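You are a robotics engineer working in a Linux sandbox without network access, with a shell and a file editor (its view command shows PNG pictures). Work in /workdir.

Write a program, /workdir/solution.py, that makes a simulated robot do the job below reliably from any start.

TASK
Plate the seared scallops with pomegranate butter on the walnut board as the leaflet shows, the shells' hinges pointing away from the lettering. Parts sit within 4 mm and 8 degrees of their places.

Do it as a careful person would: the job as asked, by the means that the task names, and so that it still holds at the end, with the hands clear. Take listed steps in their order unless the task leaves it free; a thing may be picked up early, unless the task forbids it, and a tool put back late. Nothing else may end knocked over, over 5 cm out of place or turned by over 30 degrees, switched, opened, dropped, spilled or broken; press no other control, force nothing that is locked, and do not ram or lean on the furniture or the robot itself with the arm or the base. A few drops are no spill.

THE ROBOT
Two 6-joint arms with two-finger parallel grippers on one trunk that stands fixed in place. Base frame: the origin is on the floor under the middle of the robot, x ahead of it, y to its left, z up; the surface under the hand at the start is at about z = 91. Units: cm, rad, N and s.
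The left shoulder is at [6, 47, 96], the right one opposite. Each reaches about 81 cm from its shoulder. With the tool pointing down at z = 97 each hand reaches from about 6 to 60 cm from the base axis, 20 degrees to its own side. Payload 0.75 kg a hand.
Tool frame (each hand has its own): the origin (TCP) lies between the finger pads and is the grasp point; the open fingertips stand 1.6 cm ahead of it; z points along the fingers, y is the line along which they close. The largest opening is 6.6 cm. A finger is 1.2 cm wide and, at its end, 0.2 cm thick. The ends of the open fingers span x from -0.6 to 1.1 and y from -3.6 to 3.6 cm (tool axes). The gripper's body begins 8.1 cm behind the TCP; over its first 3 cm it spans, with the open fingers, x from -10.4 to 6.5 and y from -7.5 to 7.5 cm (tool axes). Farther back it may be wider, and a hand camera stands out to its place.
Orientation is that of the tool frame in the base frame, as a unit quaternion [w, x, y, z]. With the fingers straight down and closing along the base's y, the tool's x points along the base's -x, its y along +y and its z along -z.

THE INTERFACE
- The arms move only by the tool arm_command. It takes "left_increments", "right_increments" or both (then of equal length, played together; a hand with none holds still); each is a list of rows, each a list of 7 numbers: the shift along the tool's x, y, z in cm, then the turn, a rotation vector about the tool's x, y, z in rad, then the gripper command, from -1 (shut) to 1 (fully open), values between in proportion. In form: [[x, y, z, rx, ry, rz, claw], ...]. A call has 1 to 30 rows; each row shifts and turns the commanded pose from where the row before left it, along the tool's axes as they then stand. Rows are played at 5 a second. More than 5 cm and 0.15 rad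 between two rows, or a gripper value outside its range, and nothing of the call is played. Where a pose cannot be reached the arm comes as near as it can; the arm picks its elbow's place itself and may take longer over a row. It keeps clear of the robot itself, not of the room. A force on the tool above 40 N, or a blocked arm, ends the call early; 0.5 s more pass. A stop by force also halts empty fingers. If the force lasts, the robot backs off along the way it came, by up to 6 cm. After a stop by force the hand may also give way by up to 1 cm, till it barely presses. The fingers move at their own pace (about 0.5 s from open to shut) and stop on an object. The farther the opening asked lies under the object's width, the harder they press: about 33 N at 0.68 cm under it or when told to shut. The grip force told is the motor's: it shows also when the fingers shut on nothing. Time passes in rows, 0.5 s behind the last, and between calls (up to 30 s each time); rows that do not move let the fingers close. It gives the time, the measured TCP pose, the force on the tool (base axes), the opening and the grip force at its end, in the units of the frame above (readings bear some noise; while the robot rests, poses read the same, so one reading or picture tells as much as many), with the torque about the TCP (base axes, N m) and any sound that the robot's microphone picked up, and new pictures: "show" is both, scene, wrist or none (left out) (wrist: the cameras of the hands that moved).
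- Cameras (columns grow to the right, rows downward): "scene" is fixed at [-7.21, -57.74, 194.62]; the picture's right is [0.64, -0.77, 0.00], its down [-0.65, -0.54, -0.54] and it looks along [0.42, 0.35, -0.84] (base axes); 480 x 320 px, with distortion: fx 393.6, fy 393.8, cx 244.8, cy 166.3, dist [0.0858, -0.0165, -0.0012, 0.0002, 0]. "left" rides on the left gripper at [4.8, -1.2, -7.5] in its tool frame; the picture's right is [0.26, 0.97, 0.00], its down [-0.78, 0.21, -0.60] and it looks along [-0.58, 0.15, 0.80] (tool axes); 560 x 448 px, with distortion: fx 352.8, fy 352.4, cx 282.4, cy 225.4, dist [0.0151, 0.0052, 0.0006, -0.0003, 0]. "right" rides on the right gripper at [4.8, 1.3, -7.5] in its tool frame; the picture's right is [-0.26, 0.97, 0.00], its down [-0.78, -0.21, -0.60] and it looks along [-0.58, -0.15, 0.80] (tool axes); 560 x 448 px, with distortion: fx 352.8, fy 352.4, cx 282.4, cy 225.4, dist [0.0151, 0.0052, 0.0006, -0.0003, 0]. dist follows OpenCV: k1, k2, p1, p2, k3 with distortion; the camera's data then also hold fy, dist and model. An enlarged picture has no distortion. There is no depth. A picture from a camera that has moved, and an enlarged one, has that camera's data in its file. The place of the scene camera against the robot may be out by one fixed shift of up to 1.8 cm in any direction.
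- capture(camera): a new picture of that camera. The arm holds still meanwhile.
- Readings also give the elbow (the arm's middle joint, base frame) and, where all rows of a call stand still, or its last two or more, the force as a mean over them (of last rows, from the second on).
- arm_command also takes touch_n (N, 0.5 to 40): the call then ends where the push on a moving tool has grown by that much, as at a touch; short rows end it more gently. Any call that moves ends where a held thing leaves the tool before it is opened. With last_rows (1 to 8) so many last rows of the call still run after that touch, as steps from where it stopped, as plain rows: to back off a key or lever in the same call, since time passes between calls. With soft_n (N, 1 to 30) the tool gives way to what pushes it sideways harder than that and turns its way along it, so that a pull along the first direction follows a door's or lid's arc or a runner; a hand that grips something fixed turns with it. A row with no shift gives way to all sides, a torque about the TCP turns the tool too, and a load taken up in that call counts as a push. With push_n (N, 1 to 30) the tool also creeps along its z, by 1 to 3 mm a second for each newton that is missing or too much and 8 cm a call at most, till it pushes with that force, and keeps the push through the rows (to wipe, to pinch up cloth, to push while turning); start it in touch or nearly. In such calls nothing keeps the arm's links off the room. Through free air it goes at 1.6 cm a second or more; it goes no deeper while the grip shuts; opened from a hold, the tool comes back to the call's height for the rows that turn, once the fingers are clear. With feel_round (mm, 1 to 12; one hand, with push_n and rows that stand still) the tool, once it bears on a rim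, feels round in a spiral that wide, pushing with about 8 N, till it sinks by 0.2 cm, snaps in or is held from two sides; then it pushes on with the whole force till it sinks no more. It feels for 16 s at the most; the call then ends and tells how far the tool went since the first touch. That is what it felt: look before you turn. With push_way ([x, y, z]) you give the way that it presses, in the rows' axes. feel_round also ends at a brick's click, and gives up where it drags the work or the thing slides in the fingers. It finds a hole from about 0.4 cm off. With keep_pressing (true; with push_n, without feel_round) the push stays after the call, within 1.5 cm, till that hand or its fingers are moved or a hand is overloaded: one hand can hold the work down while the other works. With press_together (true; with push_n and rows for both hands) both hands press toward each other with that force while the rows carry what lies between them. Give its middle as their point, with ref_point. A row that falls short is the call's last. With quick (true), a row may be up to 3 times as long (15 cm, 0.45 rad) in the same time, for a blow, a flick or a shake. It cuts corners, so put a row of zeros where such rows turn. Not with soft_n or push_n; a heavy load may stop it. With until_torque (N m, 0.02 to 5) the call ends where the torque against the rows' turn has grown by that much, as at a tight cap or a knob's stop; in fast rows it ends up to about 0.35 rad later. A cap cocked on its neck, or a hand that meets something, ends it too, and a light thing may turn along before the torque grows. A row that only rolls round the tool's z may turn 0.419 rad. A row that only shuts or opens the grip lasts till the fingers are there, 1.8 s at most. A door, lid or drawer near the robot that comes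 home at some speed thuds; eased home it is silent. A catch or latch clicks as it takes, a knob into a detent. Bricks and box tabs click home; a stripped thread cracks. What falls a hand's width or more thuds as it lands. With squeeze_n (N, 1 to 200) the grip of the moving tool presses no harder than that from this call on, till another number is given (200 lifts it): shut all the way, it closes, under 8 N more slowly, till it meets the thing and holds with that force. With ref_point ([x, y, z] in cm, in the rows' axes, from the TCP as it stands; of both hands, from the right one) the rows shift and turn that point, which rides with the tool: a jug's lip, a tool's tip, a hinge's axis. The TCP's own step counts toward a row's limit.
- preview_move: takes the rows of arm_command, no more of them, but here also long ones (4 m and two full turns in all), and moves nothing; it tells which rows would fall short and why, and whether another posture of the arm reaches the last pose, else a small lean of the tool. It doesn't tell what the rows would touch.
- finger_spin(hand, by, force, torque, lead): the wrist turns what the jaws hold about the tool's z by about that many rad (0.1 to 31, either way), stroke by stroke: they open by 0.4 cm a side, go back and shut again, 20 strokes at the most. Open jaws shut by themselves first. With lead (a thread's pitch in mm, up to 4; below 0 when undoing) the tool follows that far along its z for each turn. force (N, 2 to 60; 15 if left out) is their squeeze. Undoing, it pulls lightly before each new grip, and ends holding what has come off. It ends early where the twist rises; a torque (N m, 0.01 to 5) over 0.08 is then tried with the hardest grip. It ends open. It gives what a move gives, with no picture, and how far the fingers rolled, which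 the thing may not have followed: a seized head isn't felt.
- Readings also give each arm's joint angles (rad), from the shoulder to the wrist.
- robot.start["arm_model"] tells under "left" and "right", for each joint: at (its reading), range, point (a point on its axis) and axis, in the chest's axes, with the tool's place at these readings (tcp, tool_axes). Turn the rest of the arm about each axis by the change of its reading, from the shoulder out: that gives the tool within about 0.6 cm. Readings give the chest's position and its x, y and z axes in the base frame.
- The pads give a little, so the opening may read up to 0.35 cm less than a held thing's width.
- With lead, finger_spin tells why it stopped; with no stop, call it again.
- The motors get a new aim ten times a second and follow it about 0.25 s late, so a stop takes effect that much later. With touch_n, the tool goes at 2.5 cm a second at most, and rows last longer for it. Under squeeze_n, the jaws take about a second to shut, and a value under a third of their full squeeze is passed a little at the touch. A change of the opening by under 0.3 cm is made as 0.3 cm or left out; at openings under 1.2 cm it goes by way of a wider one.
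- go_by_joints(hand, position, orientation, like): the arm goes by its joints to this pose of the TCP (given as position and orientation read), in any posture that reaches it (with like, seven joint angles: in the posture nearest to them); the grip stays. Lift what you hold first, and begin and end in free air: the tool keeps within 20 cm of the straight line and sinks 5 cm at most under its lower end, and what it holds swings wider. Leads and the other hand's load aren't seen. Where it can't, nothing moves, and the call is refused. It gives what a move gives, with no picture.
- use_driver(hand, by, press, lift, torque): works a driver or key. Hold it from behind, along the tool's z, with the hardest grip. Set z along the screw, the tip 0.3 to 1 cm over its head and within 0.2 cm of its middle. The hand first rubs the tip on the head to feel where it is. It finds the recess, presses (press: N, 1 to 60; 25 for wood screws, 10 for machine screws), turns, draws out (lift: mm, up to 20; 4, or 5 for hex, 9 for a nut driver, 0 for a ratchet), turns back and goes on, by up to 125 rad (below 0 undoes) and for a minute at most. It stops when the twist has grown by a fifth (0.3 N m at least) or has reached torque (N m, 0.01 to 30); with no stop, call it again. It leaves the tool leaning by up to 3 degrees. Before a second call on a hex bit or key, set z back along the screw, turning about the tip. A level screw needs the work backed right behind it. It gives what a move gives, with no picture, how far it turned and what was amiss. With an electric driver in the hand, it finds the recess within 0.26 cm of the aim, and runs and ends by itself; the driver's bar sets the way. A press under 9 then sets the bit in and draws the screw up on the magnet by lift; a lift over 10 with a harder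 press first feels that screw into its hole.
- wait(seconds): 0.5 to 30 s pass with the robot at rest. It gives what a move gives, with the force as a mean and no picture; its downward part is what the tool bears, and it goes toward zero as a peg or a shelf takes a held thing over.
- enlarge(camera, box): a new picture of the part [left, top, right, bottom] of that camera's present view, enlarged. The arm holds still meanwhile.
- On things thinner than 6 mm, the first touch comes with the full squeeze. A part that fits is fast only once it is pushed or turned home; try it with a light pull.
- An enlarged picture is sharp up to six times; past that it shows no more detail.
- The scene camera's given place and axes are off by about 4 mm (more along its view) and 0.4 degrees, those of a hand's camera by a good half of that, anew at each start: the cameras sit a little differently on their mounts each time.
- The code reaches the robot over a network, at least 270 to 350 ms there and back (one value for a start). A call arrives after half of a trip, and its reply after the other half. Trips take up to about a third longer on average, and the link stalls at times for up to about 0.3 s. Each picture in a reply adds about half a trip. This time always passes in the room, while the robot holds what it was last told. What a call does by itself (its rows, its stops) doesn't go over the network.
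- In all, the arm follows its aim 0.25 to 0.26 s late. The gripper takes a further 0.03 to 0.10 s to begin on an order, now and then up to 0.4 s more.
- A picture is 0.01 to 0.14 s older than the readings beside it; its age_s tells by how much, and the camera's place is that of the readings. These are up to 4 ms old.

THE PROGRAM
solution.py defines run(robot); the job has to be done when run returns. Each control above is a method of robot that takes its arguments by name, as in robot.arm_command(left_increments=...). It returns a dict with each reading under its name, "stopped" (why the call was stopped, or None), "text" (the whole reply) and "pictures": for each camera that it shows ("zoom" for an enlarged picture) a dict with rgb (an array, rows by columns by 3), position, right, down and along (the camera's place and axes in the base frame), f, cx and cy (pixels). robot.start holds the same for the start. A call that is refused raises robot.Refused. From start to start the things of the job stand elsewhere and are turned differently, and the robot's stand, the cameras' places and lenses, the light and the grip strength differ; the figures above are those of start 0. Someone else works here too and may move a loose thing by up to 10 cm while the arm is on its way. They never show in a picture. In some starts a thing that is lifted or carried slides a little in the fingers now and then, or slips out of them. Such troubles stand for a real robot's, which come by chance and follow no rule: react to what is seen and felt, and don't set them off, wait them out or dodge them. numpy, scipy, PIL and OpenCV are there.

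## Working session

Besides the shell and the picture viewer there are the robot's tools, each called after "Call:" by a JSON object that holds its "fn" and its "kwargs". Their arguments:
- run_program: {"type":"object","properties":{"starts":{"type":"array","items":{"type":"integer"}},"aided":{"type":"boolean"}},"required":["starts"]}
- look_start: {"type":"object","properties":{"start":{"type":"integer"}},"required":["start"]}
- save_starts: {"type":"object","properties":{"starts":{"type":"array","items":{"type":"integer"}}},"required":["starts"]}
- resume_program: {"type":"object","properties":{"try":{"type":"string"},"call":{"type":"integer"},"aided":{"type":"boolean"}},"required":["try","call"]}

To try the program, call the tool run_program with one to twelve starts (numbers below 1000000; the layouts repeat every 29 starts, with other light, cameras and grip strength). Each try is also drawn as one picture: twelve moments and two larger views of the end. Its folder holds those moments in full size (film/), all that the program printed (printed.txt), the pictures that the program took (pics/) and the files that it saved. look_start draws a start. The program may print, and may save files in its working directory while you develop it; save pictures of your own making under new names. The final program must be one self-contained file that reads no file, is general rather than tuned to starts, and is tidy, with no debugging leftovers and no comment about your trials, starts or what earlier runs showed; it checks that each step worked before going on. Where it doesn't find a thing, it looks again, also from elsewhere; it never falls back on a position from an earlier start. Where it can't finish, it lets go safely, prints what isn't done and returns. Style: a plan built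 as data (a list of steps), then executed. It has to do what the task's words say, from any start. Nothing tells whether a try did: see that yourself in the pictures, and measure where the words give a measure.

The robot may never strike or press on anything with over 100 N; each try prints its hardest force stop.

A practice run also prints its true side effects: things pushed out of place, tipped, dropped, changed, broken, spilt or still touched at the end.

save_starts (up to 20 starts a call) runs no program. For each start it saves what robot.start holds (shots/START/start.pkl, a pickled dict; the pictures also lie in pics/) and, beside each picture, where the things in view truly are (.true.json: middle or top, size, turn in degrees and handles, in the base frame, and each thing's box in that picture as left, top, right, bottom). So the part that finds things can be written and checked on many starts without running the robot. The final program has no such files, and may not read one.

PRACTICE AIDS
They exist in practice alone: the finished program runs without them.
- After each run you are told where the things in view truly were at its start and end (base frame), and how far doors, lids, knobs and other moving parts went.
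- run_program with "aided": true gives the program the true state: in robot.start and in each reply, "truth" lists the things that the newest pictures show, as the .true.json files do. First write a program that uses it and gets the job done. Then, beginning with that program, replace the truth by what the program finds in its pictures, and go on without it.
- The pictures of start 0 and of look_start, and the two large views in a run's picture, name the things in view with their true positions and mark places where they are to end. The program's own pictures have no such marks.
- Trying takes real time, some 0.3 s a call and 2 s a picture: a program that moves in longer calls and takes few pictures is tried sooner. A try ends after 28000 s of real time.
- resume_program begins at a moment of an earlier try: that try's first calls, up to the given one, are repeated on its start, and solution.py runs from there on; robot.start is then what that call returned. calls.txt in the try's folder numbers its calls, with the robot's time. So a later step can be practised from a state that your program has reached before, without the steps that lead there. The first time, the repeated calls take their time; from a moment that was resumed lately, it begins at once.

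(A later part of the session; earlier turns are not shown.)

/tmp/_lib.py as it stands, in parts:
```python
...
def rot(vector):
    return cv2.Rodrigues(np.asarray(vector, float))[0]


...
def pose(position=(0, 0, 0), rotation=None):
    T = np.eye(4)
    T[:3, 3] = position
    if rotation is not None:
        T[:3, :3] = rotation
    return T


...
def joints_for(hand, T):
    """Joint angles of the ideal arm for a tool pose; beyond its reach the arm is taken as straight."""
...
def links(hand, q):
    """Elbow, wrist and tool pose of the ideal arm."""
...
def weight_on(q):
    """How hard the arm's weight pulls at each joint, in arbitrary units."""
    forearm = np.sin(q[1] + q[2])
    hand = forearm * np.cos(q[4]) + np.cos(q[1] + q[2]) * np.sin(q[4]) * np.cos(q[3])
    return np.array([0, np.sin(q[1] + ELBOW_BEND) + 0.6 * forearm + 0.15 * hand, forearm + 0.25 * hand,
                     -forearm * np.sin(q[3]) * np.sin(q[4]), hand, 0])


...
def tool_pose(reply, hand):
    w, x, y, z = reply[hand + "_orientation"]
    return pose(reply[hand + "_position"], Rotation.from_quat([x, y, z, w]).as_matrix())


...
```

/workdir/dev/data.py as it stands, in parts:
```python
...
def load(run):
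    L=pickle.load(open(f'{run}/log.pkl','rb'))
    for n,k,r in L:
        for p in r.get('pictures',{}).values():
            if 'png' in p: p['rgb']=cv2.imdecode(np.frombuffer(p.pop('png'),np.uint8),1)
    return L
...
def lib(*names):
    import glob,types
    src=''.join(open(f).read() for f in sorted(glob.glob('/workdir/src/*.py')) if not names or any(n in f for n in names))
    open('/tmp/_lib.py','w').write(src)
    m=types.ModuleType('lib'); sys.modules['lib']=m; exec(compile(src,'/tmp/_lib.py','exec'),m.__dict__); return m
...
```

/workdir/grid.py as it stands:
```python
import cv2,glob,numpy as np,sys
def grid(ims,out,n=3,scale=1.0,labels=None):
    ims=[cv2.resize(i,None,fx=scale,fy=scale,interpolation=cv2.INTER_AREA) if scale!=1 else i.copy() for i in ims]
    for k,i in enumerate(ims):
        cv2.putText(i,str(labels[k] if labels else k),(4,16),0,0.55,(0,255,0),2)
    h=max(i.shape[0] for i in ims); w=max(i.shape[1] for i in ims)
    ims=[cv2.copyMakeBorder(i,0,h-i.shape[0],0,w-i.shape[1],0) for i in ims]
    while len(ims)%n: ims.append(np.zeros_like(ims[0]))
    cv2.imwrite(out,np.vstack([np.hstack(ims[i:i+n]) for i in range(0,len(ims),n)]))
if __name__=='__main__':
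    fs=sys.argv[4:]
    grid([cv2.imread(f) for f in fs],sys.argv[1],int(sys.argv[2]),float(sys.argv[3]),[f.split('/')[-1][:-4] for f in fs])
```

```bash
cd /workdir && cut -c1-190 runs/015_start8/printed.txt | head -230
```

```text
    fit1 get_ready rail at [ 51.  -22.8  91. ] d [-2. -0. -0.] r [-0.  -0.  -0.2] tilt 0.0 share 0.74 n 1145 like -1.00 doubt [0.2 0.  0. ]
    fit2 get_ready board at [43.1  14.08 91.  ] d [ 1.  -1.2 -0. ] r [ 0.  -0.1 -0.6] tilt 0.1 share 0.87 n 2982 like -1.00 doubt [0.1 0.1 0.1]
    fit3 get_ready shell at [43.26 39.85 91.02] d [0.6 0.5 0.2] r [-0.   0.  -0.2] tilt 0.0 share 0.99 n 715 like -1.00 doubt [0.1 0.1 0.1]
    fit4 get_ready shell at [42.02 59.05 91.01] d [0.2 0.5 0.1] r [ 0.  -0.  -4.4] tilt 0.0 share 1.00 n 553 like -1.00 doubt [0.1 0.1 0.2]
    fit5 get_ready shell at [29.75 42.64 91.02] d [-0.5  0.4  0.2] r [-0.   0.  -1.4] tilt 0.0 share 0.93 n 445 like -1.00 doubt [0.1 0.1 0.2]
    fit6 get_ready scallop at [28.32 28.81 91.4 ] d [1.2 0.1 0. ] r [-0.  0. -0.] tilt 0.0 share 0.68 n 157 like -1.00 doubt [0.2 0.2 0.2]
    fit7 get_ready scallop at [28.44 21.54 91.4 ] d [ 2.4 -0.6  0. ] r [-0. -0. -0.] tilt 0.0 share 0.63 n 125 like -1.00 doubt [0.2 0.3 0.2]
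    fit8 get_ready scallop at [28.42 14.35 91.41] d [ 0.2 -0.5  0.1] r [ 0.  0. -0.] tilt 0.0 share 0.63 n 164 like -1.00 doubt [0.2 0.2 0.2]
    fit9 get_ready butter pat at [33.56 -0.52 91.53] d [-0.4  0.8  2.3] r [ 1.1 24.   0. ] tilt 24.0 share 0.89 n 382 like -1.00 doubt [0.2 0.1 0.3]
    fit10 get_ready butter pat at [ 37.08 -15.48  90.97] d [ 2.8 -2.8 -3.3] r [-2.4 -1.7  0. ] tilt 3.0 share 0.81 n 551 like -1.00 doubt [0.2 0.2 0.5]
    fit11 get_ready butter pat at [24.59 -1.08 91.02] d [ 1.9  3.2 -2.8] r [ 5.1 -3.8  0. ] tilt 6.4 share 0.81 n 269 like -1.00 doubt [0.2 0.2 0.4]
    fit12 get_ready jelly cup at [ 46.21 -13.76  90.99] d [-1.9  0.4 -0.1] r [ 0. -0. -0.] tilt 0.0 share 0.91 n 670 like -1.00 doubt [0.2 0.1 0.2]
    fit13 get_ready lemon half at [ 28.97 -17.64  91.01] d [-0.3 -2.4  0.1] r [-0. -0.  0.] tilt 0.0 share 1.00 n 435 like -1.00 doubt [0.1 0.1 0.2]
[50] STEP shell shell 1
[50] carry shell left cost 1.5 last at [46.8 41.9 94.1] span 39 h 29 t 22 -> at [47.9 28.3 95.6] span 43 h 0 t 22
[59]   sink err z mm 0.1 at [47.12, 41.92, 94.89]
    fit14 confirm shell at [43.23 39.87 91.03] d [-0.3  0.2  0.1] r [ 0.  0. -0.] tilt 0.0 share 0.87 n 60 like 0.96 doubt [0.5 0.6 0.6]
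[69]   sink err z mm 0.3 at [47.06, 42.0, 94.92]
    fit15 confirm shell at [43.23 39.86 91.04] d [-0.  -0.1  0.1] r [-0. -0. -0.] tilt 0.0 share 0.88 n 60 like 0.95 doubt [0.5 0.6 0.6]
[71]   sink err z mm -0.5 at [47.02, 41.98, 93.79]
[72]   sink err z mm -0.1 at [46.93, 41.97, 93.03]
[73] fingers 0 -> 3.68 19.5
    fit16 in_hand shell at [43.39 39.75 94.4 ] d [-0.7  0.2  0.8] r [ 0.3 -0.1  0.4] tilt 4.9 share 0.87 n 46 like 0.86 doubt [0.8 0.7 0.5]
[83]   sink err z mm -0.4 at [43.96, 28.34, 93.61]
    fit17 in_hand shell at [43.94 28.31 93.56] d [-0.3 -0.1 -0. ] r [ 0.1 -0.6 -0. ] tilt 1.9 share 0.91 n 45 like 0.91 doubt [0.9 0.5 0.6]
    fit18 confirm board at [43.25 14.07 91.04] d [ 1.5 -0.   0.4] r [ 0. -0. -0.] tilt 0.0 share 0.17 n 12 like 0.88 doubt [0.5 0.8 0.4]
[86]   sink err z mm 0.8 at [44.28, 28.27, 92.67]
    fit19 inspect shell at [44.07 28.32 92.79] d [-1.2  0.4  3.5] r [ -1.5 -10.1  -0.7] tilt 11.0 share 0.97 n 205 like 0.99 doubt [0.1 0.1 0.2]
    fit20 inspect board at [43.14 14.12 91.  ] d [ 0.4  0.4 -0. ] r [-0.   0.   0.3] tilt 0.0 share 0.91 n 121 like 0.85 doubt [0.4 0.2 0.1]
[92] inspect shell [0.5 2.4 2.4] [11.  -0.3]
  TRUE shell 1 shell off mm [0.  1.3] foot/top [0.9 5.1] yaw -1.0 tilt 11
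[92] STEP shell shell 2
[92] carry shell left cost 1.1 last at [45.3 61.4 94.1] span 38 h 35 t 22 -> at [47.8 19.6 95.6] span 47 h 0 t 22
[101]   sink err z mm 0.7 at [45.66, 61.54, 94.94]
    fit21 confirm shell at [41.98 59.06 91.02] d [-0.3  0.2  0. ] r [-0.1  0.  -0.3] tilt 0.1 share 0.86 n 59 like 0.93 doubt [0.5 0.7 0.7]
[111]   sink err z mm -0.2 at [45.51, 61.52, 94.86]
    fit22 confirm shell at [41.98 59.05 91.03] d [-0.1 -0.2  0.1] r [-0.1  0.1  0.3] tilt 0.2 share 0.80 n 61 like 0.92 doubt [0.5 0.6 0.6]
[113]   sink err z mm -2.8 at [45.41, 61.51, 93.54]
[115]   sink err z mm -1.0 at [45.39, 61.46, 92.92]
[116] fingers 0 -> 3.68 18.8
    fit23 in_hand shell at [42.14 59.1  94.37] d [-0.7  0.7  1.3] r [0.8 0.1 0.2] tilt 4.9 share 0.85 n 48 like 0.73 doubt [0.7 0.7 0.5]
[126]   sink err z mm 1.1 at [43.85, 19.58, 93.76]
    fit24 in_hand shell at [43.86 19.59 93.69] d [-0.4 -0.2 -0.1] r [ 0.2 -1.  -0. ] tilt 2.6 share 0.91 n 47 like 0.86 doubt [0.8 0.4 0.5]
    fit25 confirm board at [43.1  14.08 91.  ] d [0. 0. 0.] r [0. 0. 0.] tilt 0.0 share 0.00 n 0 like 0.90 doubt [inf inf inf]
[128]   sink err z mm -1.2 at [43.76, 19.59, 92.43]
    fit26 inspect shell at [43.78 19.63 92.5 ] d [-0.6 -0.3  0.8] r [ 0.2  2.2 -1.5] tilt 1.1 share 0.97 n 229 like 0.99 doubt [0.1 0.1 0.3]
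    fit27 inspect board at [43.1 14.1 91. ] d [0.1 0.2 0. ] r [0.  0.  0.1] tilt 0.0 share 0.87 n 246 like 0.95 doubt [0.2 0.3 0.1]
[135] inspect shell [ 0.3  0.4 -0.5] [ 1.1 -1. ]
  TRUE shell 2 shell off mm [0.8 1.3] foot/top [1.4 3.8] yaw -2.0 tilt 0
[135] STEP shell shell 3
[135] carry shell left cost 1.1 last at [33.6 43.9 94.1] span 26 h 18 t 22 -> at [47.7 10.9 95.6] span 52 h 0 t 22
[144]   sink err z mm 0.2 at [33.64, 43.91, 94.9]
    fit28 confirm shell at [29.74 42.7  91.02] d [-0.   0.6  0.1] r [-0.   0.  -0.2] tilt 0.0 share 0.89 n 62 like 0.83 doubt [0.6 0.5 0.6]
[154]   sink err z mm -0.3 at [33.62, 43.98, 94.85]
    fit29 confirm shell at [29.73 42.68 91.03] d [-0.1 -0.2  0.1] r [-0.   0.   0.1] tilt 0.0 share 0.89 n 62 like 0.81 doubt [0.6 0.5 0.6]
[164]   sink err z mm -1.0 at [33.71, 43.95, 94.79]
    fit30 confirm shell at [29.73 42.66 91.04] d [-0.  -0.2  0.1] r [-0. -0. -0.] tilt 0.0 share 0.86 n 63 like 0.90 doubt [0.6 0.5 0.6]
[166]   sink err z mm -0.2 at [33.64, 43.94, 93.83]
[167]   sink err z mm 0.8 at [33.59, 43.97, 93.12]
[168] fingers 0 -> 3.68 19.1
    fit31 in_hand shell at [30.09 42.59 94.3 ] d [-0.8  0.   0.8] r [-0.  -0.2  0.6] tilt 7.8 share 0.73 n 48 like 0.77 doubt [0.9 0.6 0.5]
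[178]   sink err z mm -0.1 at [43.79, 10.82, 93.64]
    fit32 in_hand shell at [43.75 10.76 93.6 ] d [-0.5 -0.2  0.1] r [ 0.2 -0.5  0. ] tilt 2.0 share 0.89 n 47 like 0.81 doubt [0.8 0.4 0.5]
    fit33 confirm board at [43.1  14.08 91.  ] d [0. 0. 0.] r [0. 0. 0.] tilt 0.0 share 0.00 n 0 like 0.92 doubt [inf inf inf]
[181]   sink err z mm -0.1 at [43.65, 10.87, 92.54]
    fit34 inspect shell at [43.73 10.87 92.47] d [0.7 0.1 0.4] r [-0.2  1.4 -0.4] tilt 0.7 share 0.96 n 229 like 0.99 doubt [0.1 0.1 0.3]
    fit35 inspect board at [43.12 14.09 91.  ] d [ 0.3  0.2 -0. ] r [ 0. -0.  0.] tilt 0.0 share 0.92 n 169 like 0.95 doubt [0.2 0.3 0.1]
[187] inspect shell [ 0.7  0.9 -0.8] [ 0.7 -0.1]
  TRUE shell 3 shell off mm [0.6 0.3] foot/top [1.4 3.8] yaw -1.0 tilt 0
[187] STEP scallop shell 1
[187] carry scallop left cost 0.6 last at [28.4 28.8 94.4] span 30 h -36 t 12 -> at [44.  28.3 96.2] span 43 h -27 t 12
[196]   sink err z mm -0.1 at [28.08, 29.0, 95.39]
    fit36 confirm scallop at [28.46 28.74 91.55] d [ 1.4 -0.7  1.4] r [0. 0. 0.] tilt 0.0 share 0.71 n 45 like 0.84 doubt [0.6 0.4 0.6]
[206]   sink err z mm 0.5 at [28.31, 28.88, 95.59]
    fit37 confirm scallop at [28.41 28.75 91.63] d [-0.5  0.1  0.8] r [ 0. -0.  0.] tilt 0.0 share 0.78 n 46 like 0.84 doubt [0.5 0.3 0.6]
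[216]   sink err z mm -0.7 at [28.21, 28.85, 95.56]
    fit38 confirm scallop at [28.38 28.8  91.67] d [-0.3  0.5  0.4] r [0. 0. 0.] tilt 0.0 share 0.80 n 46 like 0.83 doubt [0.5 0.3 0.6]
[226]   sink err z mm 1.1 at [28.42, 28.77, 95.78]
    fit39 confirm scallop at [28.38 28.8  91.68] d [0.  0.  0.1] r [ 0. -0. -0.] tilt 0.0 share 0.85 n 46 like 0.83 doubt [0.5 0.3 0.5]
[228]   sink err z mm 0.5 at [28.32, 28.85, 94.48]
[229]   sink err z mm 0.1 at [28.22, 28.82, 93.63]
[230] fingers 0 -> 3.68 4.3
    fit40 in_hand scallop at [29.06 28.69 95.39] d [ 4.2 -0.6  1.7] r [-0.1 -0.4  0. ] tilt 7.1 share 0.36 n 28 like 0.70 doubt [1.7 1.1 1.1]
[240]   sink err z mm -0.0 at [43.99, 28.26, 94.29]
    fit41 in_hand scallop at [43.82 28.17 94.19] d [-2.1 -1.  -0.7] r [ 0.  -0.1 -0. ] tilt 1.6 share 0.48 n 25 like 0.85 doubt [1.1 0.4 0.9]
    fit42 confirm shell at [44.11 28.29 92.77] d [ 0.5 -0.3 -0.2] r [ 0.1  0.1 -0.3] tilt 10.9 share 1.00 n 75 like 0.54 doubt [0.2 0.1 0.3]
[250]   sink err z mm -0.5 at [44.05, 28.32, 94.22]
    fit43 in_hand scallop at [43.93 28.33 94.17] d [-1.6 -0.3 -0.3] r [-0.1  0.3 -0. ] tilt 1.4 share 0.71 n 24 like 0.88 doubt [1.1 0.4 0.8]
    fit44 confirm shell at [44.1  28.31 92.75] d [ 0.3 -0.2 -0.4] r [ 0.1  0.1 -0.5] tilt 10.8 share 1.00 n 79 like 0.84 doubt [0.2 0.1 0.3]
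[253]   sink err z mm 0.1 at [43.89, 28.31, 93.16]
    fit45 inspect scallop at [44.   28.61 93.67] d [1.6 3.3 6.6] r [ 3.4 -5.3  0. ] tilt 5.8 share 0.54 n 108 like 0.87 doubt [0.3 0.3 0.5]
    fit46 inspect board at [43.11 14.12 91.  ] d [ 0.1  0.5 -0. ] r [-0.  -0.   0.1] tilt 0.0 share 0.94 n 70 like 0.96 doubt [0.8 0.3 0.1]
[260] inspect scallop [-2.6  0.5  4.8] [ 5.8 99. ]
  TRUE shell 1 shell off mm [-1.  -0.7] foot/top [1.4 3.8] yaw -2.0 tilt 0
  TRUE shell 1 scallop off mm [-0.9  0.2] foot/top [2.5 5.1] yaw 9.0 tilt 0
[260] STEP scallop shell 2
[260] carry scallop left cost 0.7 last at [28.5 21.5 94.4] span 34 h -54 t 12 -> at [43.8 19.6 95.9] span 46 h -36 t 12
[270]   sink err z mm 1.3 at [28.41, 21.42, 95.53]
    fit47 confirm scallop at [28.45 21.46 91.46] d [ 0.1 -0.8  0.5] r [-0. -0.  0.] tilt 0.0 share 0.48 n 46 like 0.72 doubt [0.5 0.5 0.7]
[272]   sink err z mm -1.2 at [28.4, 21.49, 94.09]
[273]   sink err z mm -0.6 at [28.29, 21.61, 93.34]
[274] fingers 0 -> 3.74 3.8
    fit48 in_hand scallop at [28.63 21.2  95.34] d [-0.8 -0.7 -0.3] r [ 0.  -0.1 -0. ] tilt 6.5 share 0.52 n 25 like 0.59 doubt [1.5 0.9 0.8]
[283]   sink err z mm 0.9 at [43.77, 19.5, 94.1]
    fit49 in_hand scallop at [43.93 19.56 94.12] d [1.2 0.3 0.4] r [ 0.1  0.1 -0. ] tilt 1.3 share 0.58 n 26 like 0.87 doubt [1.4 0.8 1.2]
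    fit50 confirm shell at [43.82 19.58 92.49] d [ 0.4 -0.5 -0.2] r [-0.1 -0.2 -0.2] tilt 0.9 share 1.00 n 69 like 0.43 doubt [0.3 0.2 0.4]
[286]   sink err z mm 1.1 at [43.97, 19.45, 93.0]
    fit51 inspect scallop at [43.94 19.75 93.63] d [-0.8  3.7  6.8] r [-1.5 -3.8  0. ] tilt 3.9 share 0.66 n 108 like 0.90 doubt [0.2 0.3 0.6]
    fit52 inspect board at [43.12 14.11 91.  ] d [ 0.2  0.3 -0. ] r [0.  0.  0.2] tilt 0.0 share 0.91 n 133 like 0.88 doubt [0.1 0.5 0.1]
[293] inspect scallop [-1.   1.8  7.3] [  3.9 107.8]
  TRUE shell 2 scallop off mm [-1.1  0.2] foot/top [2.5 5.1] yaw 87.0 tilt 0
  TRUE shell 2 shell off mm [0.8 1.3] foot/top [1.4 3.8] yaw -2.0 tilt 0
[293] STEP scallop shell 3
[293] carry scallop left cost 0.7 last at [28.5 14.3 94.4] span 39 h -54 t 12 -> at [43.7 10.8 95.9] span 51 h -45 t 12
[302]   sink err z mm 0.4 at [28.41, 14.32, 95.45]
    fit53 confirm scallop at [28.45 14.37 91.56] d [0.3 0.2 1.5] r [-0. -0. -0.] tilt 0.0 share 0.72 n 46 like 0.71 doubt [0.5 0.5 0.6]
[304]   sink err z mm -0.4 at [28.38, 14.37, 94.27]
[306]   sink err z mm -1.8 at [28.32, 14.4, 93.33]
[307] fingers 0 -> 3.68 3.5
    fit54 in_hand scallop at [28.77 14.09 95.3 ] d [ 0.6 -1.1 -0. ] r [-0.1 -0.2  0. ] tilt 5.6 share 0.58 n 24 like 0.57 doubt [1.2 1.1 1. ]
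[317]   sink err z mm -1.8 at [43.67, 10.88, 93.79]
    fit55 in_hand scallop at [43.7  10.92 93.62] d [-0.  -0.4 -0.6] r [-0.2 -0.1  0. ] tilt 1.0 share 0.88 n 25 like 0.83 doubt [0.9 0.7 0.8]
    fit56 confirm shell at [43.79 10.84 92.47] d [ 0.6 -0.3 -0. ] r [ 0.1 -0.1 -0. ] tilt 0.6 share 1.00 n 71 like 0.32 doubt [0.3 0.2 0.4]
[320]   sink err z mm 1.8 at [43.74, 10.76, 93.05]
    fit57 inspect scallop at [43.76 11.01 93.67] d [-0.1  3.1  7. ] r [-1.2 -3.3 -0. ] tilt 3.9 share 0.60 n 106 like 0.92 doubt [0.2 0.3 0.6]
    fit58 inspect board at [43.1  14.12 91.  ] d [ 0.1  0.5 -0. ] r [-0.  -0.   0.1] tilt 0.0 share 0.91 n 170 like 0.94 doubt [0.1 0.3 0.1]
[327] inspect scallop [-1.1  0.7  8. ] [ 3.9 99. ]
  TRUE shell 3 shell off mm [0.7 0.3] foot/top [1.4 3.8] yaw 0.0 tilt 0
  TRUE shell 3 scallop off mm [-1.3 -0.8] foot/top [2.5 5.1] yaw 146.0 tilt 0
[327] STEP butter pat shell 1
[327] carry butter pat left cost 1.0 last at [24.6 -1.2 93.1] span 52 h 0 t 12 -> at [44.  28.5 98.3] span 44 h 8 t 12
[336]   sink err z mm 0.3 at [24.68, -1.39, 93.65]
    fit59 confirm butter pat at [24.47 -1.19 91.06] d [-0.6 -0.2  0.4] r [ 0.  -0.1 -0. ] tilt 0.1 share 0.71 n 77 like 0.97 doubt [0.5 0.2 0.7]
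[346]   sink err z mm 1.6 at [24.68, -1.34, 93.83]
    fit60 confirm butter pat at [24.45 -1.18 91.11] d [-0.1  0.1  0.5] r [ 0.  -0.1 -0. ] tilt 0.1 share 0.69 n 77 like 0.98 doubt [0.5 0.2 0.7]
[356]   sink err z mm -0.3 at [24.48, -1.19, 93.68]
    fit61 confirm butter pat at [24.41 -1.18 91.14] d [-0.4  0.   0.3] r [-0.  -0.1 -0. ] tilt 0.2 share 0.68 n 77 like 0.97 doubt [0.5 0.2 0.7]
[358]   sink err z mm 0.3 at [24.41, -1.19, 92.97]
[360]   sink err z mm -2.6 at [24.38, -1.13, 91.88]
[361] fingers 0 -> 2.21 3.6
    fit62 in_hand butter pat at [24.59 -1.34 94.56] d [ 0.9  0.5 -0.7] r [-0.3 -0.1  0. ] tilt 4.3 share 0.77 n 43 like 0.82 doubt [0.9 0.4 0.9]
[371]   sink err z mm 0.2 at [43.75, 28.64, 97.39]
    fit63 in_hand butter pat at [43.82 28.6  97.33] d [ 0.3  0.2 -0.3] r [-0. -0.  0.] tilt 1.4 share 0.67 n 43 like 0.51 doubt [0.7 0.4 0.8]
    fit64 confirm scallop at [44.1  28.6  93.69] d [ 1.  -0.1  0.2] r [-0. -0. -0.] tilt 5.8 share 0.91 n 23 like 0.86 doubt [0.6 0.2 0.8]
[381]   sink err z mm -1.1 at [43.78, 28.7, 97.28]
    fit65 in_hand butter pat at [43.83 28.66 97.23] d [ 0.2  0.  -0.2] r [-0.  -0.1  0. ] tilt 0.9 share 0.72 n 43 like 0.65 doubt [0.7 0.4 0.8]
    fit66 confirm scallop at [44.12 28.6  93.69] d [ 1.1 -0.1  0.2] r [-0. -0. -0.] tilt 5.8 share 1.00 n 23 like 0.86 doubt [0.6 0.2 0.8]
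[391]   sink err z mm -2.1 at [43.81, 28.7, 97.18]
    fit67 in_hand butter pat at [43.83 28.69 97.14] d [ 0.1  0.  -0.1] r [-0.  -0.1  0. ] tilt 0.8 share 0.72 n 43 like 0.73 doubt [0.7 0.4 0.8]
    fit68 confirm scallop at [44.11 28.61 93.69] d [ 1.1 -0.   0.2] r [-0. -0. -0.] tilt 5.8 share 0.96 n 23 like 0.85 doubt [0.6 0.2 0.8]
[401]   sink err z mm 0.2 at [43.78, 28.65, 97.41]
    fit69 in_hand butter pat at [43.66 28.6  97.21] d [-1.  -0.4 -1.7] r [-0.4  0.5 -0. ] tilt 1.2 share 0.66 n 44 like 0.58 doubt [0.7 0.4 0.8]
    fit70 confirm scallop at [44.08 28.61 93.69] d [ 0.8 -0.1  0.2] r [-0. -0. -0.] tilt 5.8 share 1.00 n 23 like 0.85 doubt [0.6 0.2 0.8]
    fit71 in_hand butter pat at [ 43.35  28.78 100.8 ] d [ 0.1 -0.1 -0.3] r [-0.2 -0.  -0. ] tilt 5.8 share 0.72 n 43 like 0.64 doubt [0.8 0.4 0.8]
[412]   sink err z mm -0.8 at [24.61, -1.51, 92.16]
    fit72 in_hand butter pat at [24.64 -1.52 92.1 ] d [ 0.6  0.2 -0.4] r [ 0.1 -0.5  0. ] tilt 1.9 share 0.82 n 44 like 0.88 doubt [0.7 0.3 0.8]
[422]   sink err z mm -1.3 at [24.49, -1.16, 92.11]
    fit73 in_hand butter pat at [24.53 -1.19 92.03] d [ 0.2  0.  -0.3] r [ 0.2 -0.6  0. ] tilt 1.3 share 0.88 n 43 like 0.97 doubt [0.7 0.3 0.8]
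[424]   sink err z mm 1.1 at [24.49, -1.11, 91.25]
[425] TROUBLE the left hand does not settle on its aim
[427] find again butter pat
    fit74 <genexpr> butter pat at [24.45 -1.16 91.1 ] d [ 0.5  0.4 -1.4] r [-2.2  1.8  0. ] tilt 2.9 share 0.75 n 231 like 0.98 doubt [0.1 0.1 0.4]
    fit75 <genexpr> butter pat at [24.45 -1.16 91.1 ] d [ 0.5  0.4 -1.4] r [-2.2  1.8  0. ] tilt 2.9 share 0.75 n 231 like 0.98 doubt [0.1 0.1 0.4]
[440] found [24.5 -1.1 91.1]
[440] carry butter pat left cost 1.0 last at [24.6 -1.1 93.1] span 52 h 0 t 12 -> at [44.  28.5 98.3] span 44 h 8 t 12
[449]   sink err z mm -1.1 at [24.48, -1.19, 93.58]
    fit76 confirm butter pat at [24.4  -1.18 91.11] d [-0.9 -0.5  0.2] r [ 0.  -0.1 -0. ] tilt 0.1 share 0.64 n 77 like 0.97 doubt [0.5 0.2 0.7]
[452]   sink err z mm -2.2 at [24.41, -1.21, 92.69]
[453]   sink err z mm -0.2 at [24.4, -1.07, 92.09]
[454] fingers 0 -> 2.21 3.7
    fit77 in_hand butter pat at [24.49 -1.29 94.31] d [ 0.6  1.2 -0.6] r [-0.  -0.5  0. ] tilt 3.7 share 0.79 n 43 like 0.84 doubt [0.9 0.4 0.9]
[464]   sink err z mm 0.7 at [43.46, 28.79, 97.45]
    fit78 in_hand butter pat at [43.55 28.77 97.38] d [ 0.4  0.2 -0.3] r [-0.1  0.  -0. ] tilt 0.8 share 0.70 n 43 like 0.72 doubt [0.6 0.4 0.8]
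    fit79 confirm scallop at [44.12 28.59 93.69] d [ 1.1 -0.2  0.1] r [-0. -0. -0.] tilt 5.8 share 0.86 n 21 like 0.83 doubt [0.6 0.2 0.9]
[474]   sink err z mm -3.0 at [43.64, 28.68, 97.09]
    fit80 in_hand butter pat at [43.69 28.66 97.03] d [ 0.1 -0.  -0. ] r [-0.1 -0.1 -0. ] tilt 0.2 share 0.63 n 43 like 0.62 doubt [0.7 0.4 0.9]
    fit81 confirm scallop at [44.08 28.62 93.68] d [0.7 0.1 0.1] r [-0. -0. -0.] tilt 5.8 share 0.96 n 23 like 0.84 doubt [0.6 0.2 0.8]
[484]   sink err z mm 0.5 at [43.63, 28.78, 97.44]
    fit82 in_hand butter pat at [43.63 28.72 97.4 ] d [-0.  0. -0.] r [-0.1 -0.1 -0. ] tilt 0.8 share 0.79 n 43 like 0.71 doubt [0.7 0.4 0.8]
    fit83 confirm scallop at [44.11 28.59 93.69] d [ 1.  -0.2  0.2] r [-0. -0. -0.] tilt 5.8 share 0.91 n 23 like 0.84 doubt [0.7 0.3 0.8]
[494]   sink err z mm 0.5 at [43.64, 28.78, 97.45]
    fit84 in_hand butter pat at [43.66 28.75 97.41] d [ 0.  0. -0.] r [-0.1 -0.  -0. ] tilt 0.8 share 0.77 n 44 like 0.66 doubt [0.7 0.4 0.8]
    fit85 confirm scallop at [44.09 28.59 93.69] d [ 0.8 -0.2  0.2] r [-0. -0. -0.] tilt 5.8 share 1.00 n 23 like 0.85 doubt [0.6 0.2 0.8]
    fit86 in_hand butter pat at [ 43.32  28.85 101.02] d [-0.4 -0.3  0.3] r [-0.  -0.3  0. ] tilt 5.7 share 0.74 n 43 like 0.77 doubt [0.8 0.4 0.8]
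[505]   sink err z mm 0.9 at [24.54, -1.21, 92.3]
    fit87 in_hand butter pat at [24.52 -1.2  92.12] d [-0.4  0.  -1.4] r [-0.1 -0.2  0. ] tilt 1.4 share 0.81 n 47 like 0.94 doubt [0.6 0.3 0.8]
[507]   sink err z mm 0.2 at [24.39, -1.11, 91.14]
[508] TROUBLE the left hand does not settle on its aim
[510] find again butter pat
    fit88 <genexpr> butter pat at [24.41 -1.14 91.11] d [0.1 0.6 1.4] r [-1.8  2.3  0. ] tilt 2.9 share 0.80 n 231 like 0.97 doubt [0.1 0.1 0.4]
    fit89 <genexpr> butter pat at [24.41 -1.14 91.11] d [0.1 0.6 1.4] r [-1.8  2.3  0. ] tilt 2.9 share 0.80 n 231 like 0.97 doubt [0.1 0.1 0.4]
[523] found [24.4 -1.1 91.1]
[523] carry butter pat left cost 1.0 last at [24.5 -1.1 93.1] span 52 h 0 t 12 -> at [44.  28.5 98.3] span 44 h 8 t 12
[532]   sink err z mm -0.3 at [24.43, -0.96, 93.67]
    fit90 confirm butter pat at [24.34 -1.15 91.13] d [-1.1 -0.4  0.2] r [ 0.  -0.1  0. ] tilt 0.1 share 0.69 n 77 like 0.98 doubt [0.5 0.2 0.7]
[542]   sink err z mm -1.1 at [24.22, -1.08, 93.62]
    fit91 confirm butter pat at [24.32 -1.14 91.15] d [-0.2  0.1  0.2] r [-0.  -0.1 -0. ] tilt 0.1 share 0.71 n 77 like 0.98 doubt [0.6 0.2 0.7]
[552]   sink err z mm -1.0 at [24.25, -0.99, 93.65]
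    fit92 confirm butter pat at [24.29 -1.14 91.18] d [-0.3 -0.   0.3] r [ 0.  -0.1  0. ] tilt 0.2 share 0.74 n 77 like 0.97 doubt [0.6 0.2 0.7]
[562]   sink err z mm -1.2 at [24.3, -0.97, 93.66]
    fit93 confirm butter pat at [24.31 -1.14 91.18] d [ 0.2  0.  -0. ] r [ 0. -0. -0.] tilt 0.2 share 0.70 n 77 like 0.98 doubt [0.6 0.2 0.7]
[564]   sink err z mm 0.2 at [24.29, -0.97, 93.0]
[565]   sink err z mm -0.2 at [24.22, -0.8, 92.16]
[566] fingers 0 -> 2.21 4.4
    fit94 in_hand butter pat at [24.48 -1.04 94.35] d [1.5 3.6 0. ] r [-0.1 -0.2  0. ] tilt 3.8 share 0.86 n 43 like 0.86 doubt [0.9 0.4 0.9]
[576]   sink err z mm 0.8 at [43.57, 28.82, 97.45]
    fit95 in_hand butter pat at [43.63 28.82 97.41] d [ 0.4  0.2 -0.3] r [ 0.1 -0.1  0. ] tilt 0.5 share 0.81 n 43 like 0.79 doubt [0.7 0.4 0.8]
    fit96 confirm scallop at [44.09 28.61 93.68] d [ 0.8 -0.   0.1] r [-0. -0. -0.] tilt 5.8 share 0.95 n 22 like 0.86 doubt [0.6 0.2 0.9]
[586]   sink err z mm -2.8 at [43.52, 28.8, 97.11]
    fit97 in_hand butter pat at [43.55 28.76 97.07] d [ 0.4 -0.3 -0.1] r [-0.2  0.1  0. ] tilt 0.6 share 0.63 n 43 like 0.72 doubt [0.8 0.5 0.9]
    fit98 confirm scallop at [44.06 28.63 93.68] d [0.6 0.1 0.1] r [-0. -0. -0.] tilt 5.8 share 1.00 n 20 like 0.82 doubt [0.6 0.2 0.9]
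[596]   sink err z mm 2.1 at [43.27, 29.1, 97.59]
    fit99 in_hand butter pat at [43.28 29.12 97.5 ] d [-0.   0.3 -0.2] r [-0.  -0.1 -0. ] tilt 0.3 share 0.75 n 44 like 0.62 doubt [0.7 0.4 0.9]
    fit100 confirm scallop at [44.11 28.61 93.67] d [ 1.1 -0.  -0. ] r [-0. -0. -0.] tilt 5.8 share 0.94 n 17 like 0.84 doubt [0.7 0.2 0.9]
[606]   sink err z mm -1.1 at [43.44, 28.95, 97.27]
    fit101 in_hand butter pat at [43.45 28.93 97.22] d [ 0.1  0.  -0. ] r [-0. -0.  0.] tilt 0.3 share 0.70 n 44 like 0.77 doubt [0.7 0.5 0.9]
    fit102 confirm scallop at [44.09 28.61 93.67] d [0.9 0.  0. ] r [-0. -0. -0.] tilt 5.8 share 0.95 n 19 like 0.83 doubt [0.7 0.2 0.9]
    fit103 in_hand butter pat at [ 43.23  28.95 100.94] d [-0.4 -0.1  0.2] r [-0.1 -0.3  0. ] tilt 4.9 share 0.72 n 43 like 0.86 doubt [0.9 0.4 0.8]
[617]   sink err z mm 0.3 at [24.15, -0.7, 92.31]
    fit104 in_hand butter pat at [24.24 -0.7  92.23] d [ 0.3  0.1 -0.2] r [ 0.2 -0.6  0. ] tilt 0.9 share 0.91 n 43 like 0.96 doubt [0.7 0.3 0.8]
[627]   sink err z mm -0.2 at [24.31, -0.77, 92.26]
    fit105 in_hand butter pat at [24.33 -0.78 92.2 ] d [ 0.2  0.1 -0.2] r [ 0.2 -0.4  0. ] tilt 0.8 share 0.91 n 43 like 0.97 doubt [0.7 0.3 0.8]
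[637]   sink err z mm 1.3 at [24.23, -0.84, 92.41]
    fit106 in_hand butter pat at [24.25 -0.87 92.38] d [ 0.1  0.  -0.1] r [ 0.2 -0.4  0. ] tilt 0.3 share 0.93 n 43 like 0.95 doubt [0.7 0.3 0.8]
[647]   sink err z mm -0.0 at [24.07, -0.41, 92.28]
    fit107 in_hand butter pat at [24.11 -0.4  92.23] d [ 0.1  0.  -0. ] r [ 0.1 -0.4  0. ] tilt 0.4 share 0.93 n 43 like 0.96 doubt [0.7 0.3 0.8]
[648] TROUBLE the left hand does not settle on its aim
[650] find again butter pat
    fit108 <genexpr> butter pat at [23.82 -0.45 91.03] d [ 0.2 -0.5 -2.7] r [-2.5  3.6  0. ] tilt 4.4 share 0.77 n 231 like 0.98 doubt [0.1 0.1 0.4]
    fit109 <genexpr> butter pat at [23.82 -0.45 91.03] d [-1.8 -0.5 -2.7] r [-2.8  3.5 -0. ] tilt 4.5 share 0.77 n 231 like 0.98 doubt [0.1 0.2 0.4]
```

View /workdir/runs/015_start8/film.png

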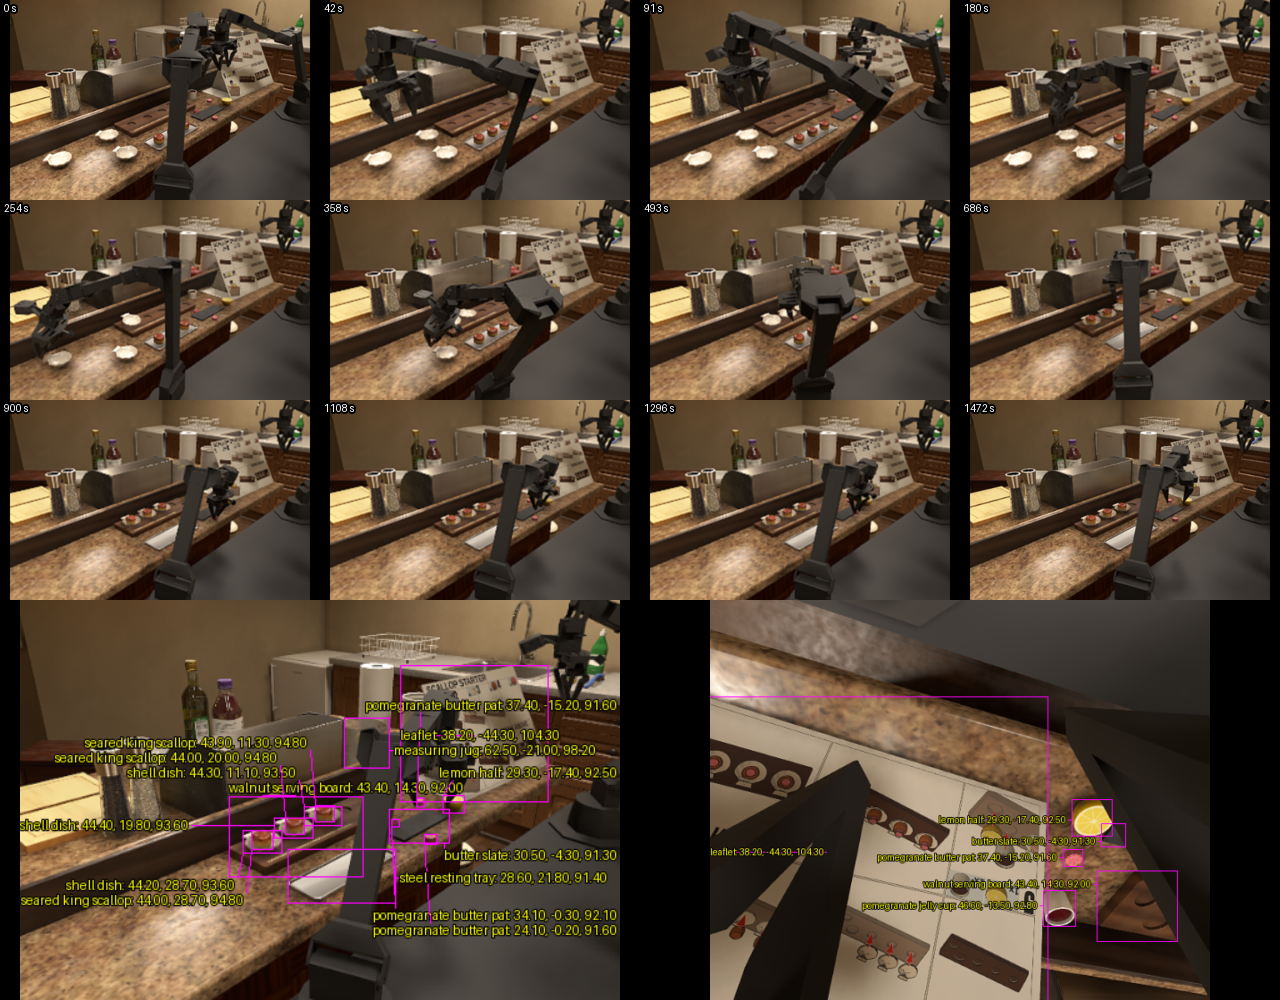

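```bash
cd /workdir && cat > dev/drift.py <<'E'
import sys; sys.path.insert(0,'dev')
from data import *
S=lib('10_','20_','50_')
L=pickle.load(open(sys.argv[1]+'/log.pkl','rb'))
h=sys.argv[2] if len(sys.argv)>2 else 'left'
q=S.joints_for(h,S.tool_pose(L[0][2],h)); C=S.links(h,q+S.SAG*S.weight_on(q))[2]
rows=[]
for i,(n,k,r) in enumerate(L[1:],1):
    if n=='arm_command' and h+'_increments' in k:
        c0=S.joints_for(h,C)
        for row in k[h+'_increments']: C=C@S.pose(row[:3],S.rot(row[3:6]))
        c=S.joints_for(h,C); q=S.joints_for(h,S.tool_pose(r,h))
        rows.append((i,len(k[h+'_increments']),np.degrees(c-c0),np.degrees(c-q-S.SAG*S.weight_on(q)),np.degrees(q),r[h+'_joint angles']))
for i,n,d,e,q,j in rows:
    if n==5 and (d>0.9).all(): print(i,'lag',e,'q',q.round(0), np.degrees(np.array(j))[[0,1,3,4,5,6]]-q)
E
python3 dev/drift.py runs/015_start8
```

```text
54 lag [ 0.06  0.56  0.43 -0.28 -0.29  0.17] q [-17.  -1. 110.  24.  50. -54.] [ 33.22   0.13  -0.07 -47.05   0.09 108.17]
64 lag [ 0.05  0.6   0.48 -0.15 -0.3   0.11] q [-17.  -1. 110.  23.  50. -54.] [ 33.19   0.17  -0.08 -46.78   0.09 108.17]
78 lag [ 0.26  0.53  0.21 -0.44 -0.11  0.73] q [-30.   6. 100.  17.  49. -33.] [ 60.87   0.09  -0.1  -33.04   0.01  66.69]
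96 lag [-0.16  0.31  0.69 -0.62 -0.13  0.39] q [ 15.  -2. 112.  14.  43. -24.] [-30.03   0.08  -0.11 -27.95   0.14  47.93]
106 lag [-0.19  0.28  0.95 -0.31 -0.55 -0.22] q [ 15.  -2. 111.  13.  43. -23.] [-30.32   0.07  -0.15 -26.87   0.1   45.84]
121 lag [-0.06  0.51  0.45  0.48 -0.51 -0.21] q [-40.  15.  87.  18.  56. -42.] [ 80.18   0.1    0.   -35.47  -0.13  84.52]
139 lag [-0.83  0.64  0.95  1.04 -0.88 -1.57] q [-16. -30. 137.  19.  46. -41.] [ 32.92   0.13  -0.07 -38.7    0.03  82.26]
149 lag [-0.33  0.44  1.07  0.16 -0.92 -0.71] q [-17. -29. 137.  20.  46. -41.] [ 33.39   0.1   -0.1  -39.84   0.07  82.72]
159 lag [-0.76  0.85  0.96  0.85 -1.03 -1.19] q [-16. -30. 137.  19.  46. -41.] [ 32.61   0.12  -0.09 -38.49   0.13  82.1 ]
173 lag [-0.29  0.81  0.2   0.34 -0.38 -0.22] q [-48.  26.  69.  19.  65. -48.] [ 95.81   0.15  -0.1  -38.89   0.04  96.38]
191 lag [-0.76  0.31  1.37  0.48 -1.23 -0.99] q [-41. -23. 129.   4.  53.  -2.] [82.07  0.11 -0.08 -7.96  0.08  4.39]
201 lag [-0.8   0.63  1.33  0.72 -1.77 -1.29] q [-41. -24. 128.   4.  54.  -2.] [81.72  0.17 -0.07 -7.52 -0.06  3.6 ]
211 lag [-0.94  0.5   1.22  0.7  -1.43 -1.29] q [-41. -24. 129.   4.  54.  -2.] [81.77  0.09 -0.04 -7.74 -0.03  3.83]
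221 lag [-1.08  0.37  0.99  0.68 -0.84 -1.55] q [-41. -24. 129.   4.  54.  -2.] [81.35  0.12 -0.14 -7.63  0.06  3.35]
235 lag [-0.81  0.39  0.95  0.4  -0.76 -1.23] q [-27.   1. 100.   2.  60.   5.] [54.16  0.14 -0.18 -3.38  0.14 -9.39]
245 lag [-0.7   0.15  1.03  0.57 -0.66 -0.93] q [-27.   2. 100.   1.  60.   5.] [ 53.66   0.05  -0.03  -2.59   0.02 -10.16]
265 lag [-0.59  0.82  0.52  0.48 -0.87 -0.79] q [-49. -13. 120.   2.  53.   9.] [ 98.45   0.14  -0.11  -2.99   0.11 -17.71]
279 lag [-0.53  0.59  0.55  0.1  -0.77 -0.5 ] q [-37.  10.  89.   2.  63.   3.] [73.58  0.12 -0.15 -4.76 -0.02 -6.09]
297 lag [-0.81  0.78  0.46  1.19 -0.93 -1.68] q [-57.  -2. 108.   3.  55.   1.] [113.55   0.1   -0.13  -5.68   0.1   -1.9 ]
312 lag [-0.53  0.31  0.79  0.31 -0.94 -0.54] q [-45.  22.  72.   2.  69.   4.] [89.61  0.08 -0.18 -4.34  0.1  -8.89]
331 lag [-0.33  1.4  -0.61  0.78  0.07 -0.64] q [-75.  27.  69.  14.  75. -74.] [149.64   0.18  -0.13 -28.65   0.05 147.61]
341 lag [-0.22  1.09 -0.34  0.61 -0.2  -0.54] q [-75.  28.  69.  15.  75. -74.] [150.01   0.11  -0.08 -29.05  -0.05 147.92]
351 lag [-0.18  0.78  0.5   0.52 -0.56 -0.71] q [-75.  28.  68.  15.  75. -74.] [150.09   0.14  -0.16 -29.33   0.06 147.68]
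366 lag [-0.54 -0.06  1.57  0.22 -1.07 -1.23] q [-31.   4.  94.  11.  67. -38.] [ 62.     0.05  -0.05 -22.04  -0.09  76.17]
376 lag [-0.59 -0.06  1.67  0.21 -1.15 -0.85] q [-31.   4.  94.  11.  67. -39.] [ 61.84   0.09  -0.09 -22.07   0.05  76.94]
386 lag [-0.46  0.09  1.56  0.22 -0.95 -0.93] q [-31.   4.  94.  11.  67. -38.] [ 62.19   0.13  -0.08 -22.15  -0.01  76.82]
396 lag [-0.48 -0.01  1.73  0.39 -1.2  -0.91] q [-31.   4.  94.  11.  68. -38.] [ 62.04   0.16  -0.11 -21.59   0.11  76.68]
407 lag [-0.3   1.5  -0.57  0.78 -0.15 -0.63] q [-75.  28.  68.  15.  77. -74.] [150.36   0.11  -0.16 -29.22   0.03 148.1 ]
417 lag [-0.18  1.    0.4   0.74 -0.7  -0.4 ] q [-75.  29.  67.  14.  77. -74.] [150.34   0.06  -0.02 -28.23  -0.06 148.06]
444 lag [-0.09  1.03  0.43  0.57 -0.98 -0.36] q [-75.  27.  68.  15.  76. -74.] [150.19   0.21  -0.18 -29.03   0.16 148.21]
459 lag [-0.12  0.09  2.07  0.09 -1.7  -0.24] q [-31.   4.  93.  11.  69. -39.] [ 62.43   0.1   -0.09 -21.49   0.01  77.37]
469 lag [-0.2   0.19  1.76 -0.31 -1.63 -0.43] q [-31.   4.  93.  11.  69. -39.] [ 62.31   0.07  -0.18 -22.48   0.08  77.14]
479 lag [-0.3   0.29  1.97  0.   -1.76 -0.87] q [-31.   4.  93.  11.  69. -38.] [ 62.23   0.12  -0.03 -21.96  -0.05  76.31]
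489 lag [-0.33  0.19  1.96 -0.24 -1.85 -0.61] q [-31.   4.  93.  11.  69. -38.] [ 62.22   0.14  -0.12 -22.48  -0.07  76.73]
500 lag [-0.    0.96  0.64  0.55 -1.05 -0.27] q [-75.  29.  66.  13.  78. -74.] [149.81   0.14  -0.11 -26.84   0.12 147.11]
527 lag [-0.1   0.59  1.18  0.35 -1.75 -0.81] q [-75.  28.  68.  15.  77. -74.] [150.22   0.21  -0.13 -29.48  -0.03 147.4 ]
537 lag [-0.12  0.57  1.1   0.48 -1.34 -0.67] q [-75.  28.  68.  15.  76. -74.] [150.42   0.08  -0.06 -29.42  -0.09 148.04]
547 lag [-0.09  0.64  1.12  0.55 -1.38 -0.33] q [-75.  28.  68.  15.  76. -74.] [150.6    0.2   -0.21 -29.43   0.11 148.84]
557 lag [-0.12  0.74  1.14  0.36 -1.52 -0.6 ] q [-75.  28.  68.  15.  76. -74.] [150.63   0.1   -0.17 -29.84  -0.02 148.29]
571 lag [ 0.07  0.37  2.06 -0.31 -2.06 -0.15] q [-32.   4.  93.  12.  69. -40.] [ 64.2    0.13  -0.14 -24.68   0.09  80.12]
581 lag [ 0.21  0.47  1.99 -0.33 -2.09 -0.14] q [-32.   4.  93.  12.  69. -40.] [ 64.23   0.14  -0.15 -24.25   0.05  79.77]
591 lag [-0.03 -0.18  2.78 -0.18 -2.66 -0.49] q [-32.   4.  93.  12.  70. -40.] [ 64.05   0.11  -0.12 -24.6    0.06  79.48]
601 lag [-0.04  0.14  2.47  0.09 -2.53 -0.78] q [-32.   4.  93.  12.  70. -39.] [ 64.04   0.09  -0.07 -23.96  -0.07  78.87]
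612 lag [-0.16  0.35  1.94  0.59 -1.9  -0.79] q [-75.  30.  65.  14.  79. -74.] [150.83   0.13  -0.17 -28.56   0.03 148.15]
622 lag [-0.03  0.36  1.77  0.55 -1.99 -0.62] q [-75.  30.  65.  14.  79. -74.] [150.63   0.09  -0.05 -27.24  -0.01 147.71]
632 lag [ 0.06  0.26  1.63  0.33 -1.72 -0.55] q [-75.  30.  65.  13.  79. -74.] [150.41   0.1   -0.14 -26.55  -0.02 147.41]
642 lag [ 0.01 -0.14  2.87  0.49 -2.51 -0.56] q [-75.  30.  64.  13.  80. -74.] [150.03  -0.01   0.13 -25.58  -0.21 146.9 ]
668 lag [-0.05  0.14  2.4   0.61 -2.35 -0.64] q [-75.  25.  72.  14.  73. -66.] [150.57   0.15  -0.17 -28.02   0.03 131.01]
678 lag [-0.01  0.49  1.7   0.63 -1.97 -0.52] q [-75.  25.  72.  14.  73. -66.] [150.68   0.15  -0.18 -28.07   0.01 131.32]
688 lag [-0.24  0.05  2.7   0.66 -2.28 -0.85] q [-75.  25.  71.  14.  73. -65.] [150.37   0.08   0.01 -28.18  -0.02 130.78]
698 lag [-0.32  0.32  2.31  0.65 -2.29 -1.15] q [-75.  25.  71.  14.  73. -65.] [150.24   0.11  -0.1  -28.34  -0.05 130.32]
```

```bash
cd /workdir && f=runs/015_start8/fits; python3 grid.py view/a.png 3 0.85 $f/039_0* $f/040_0* $f/043_0* $f/045_0* $f/045_1* $f/051_0* $f/061_0* $f/063_0* $f/064_0*
```

```text
(no output)
```

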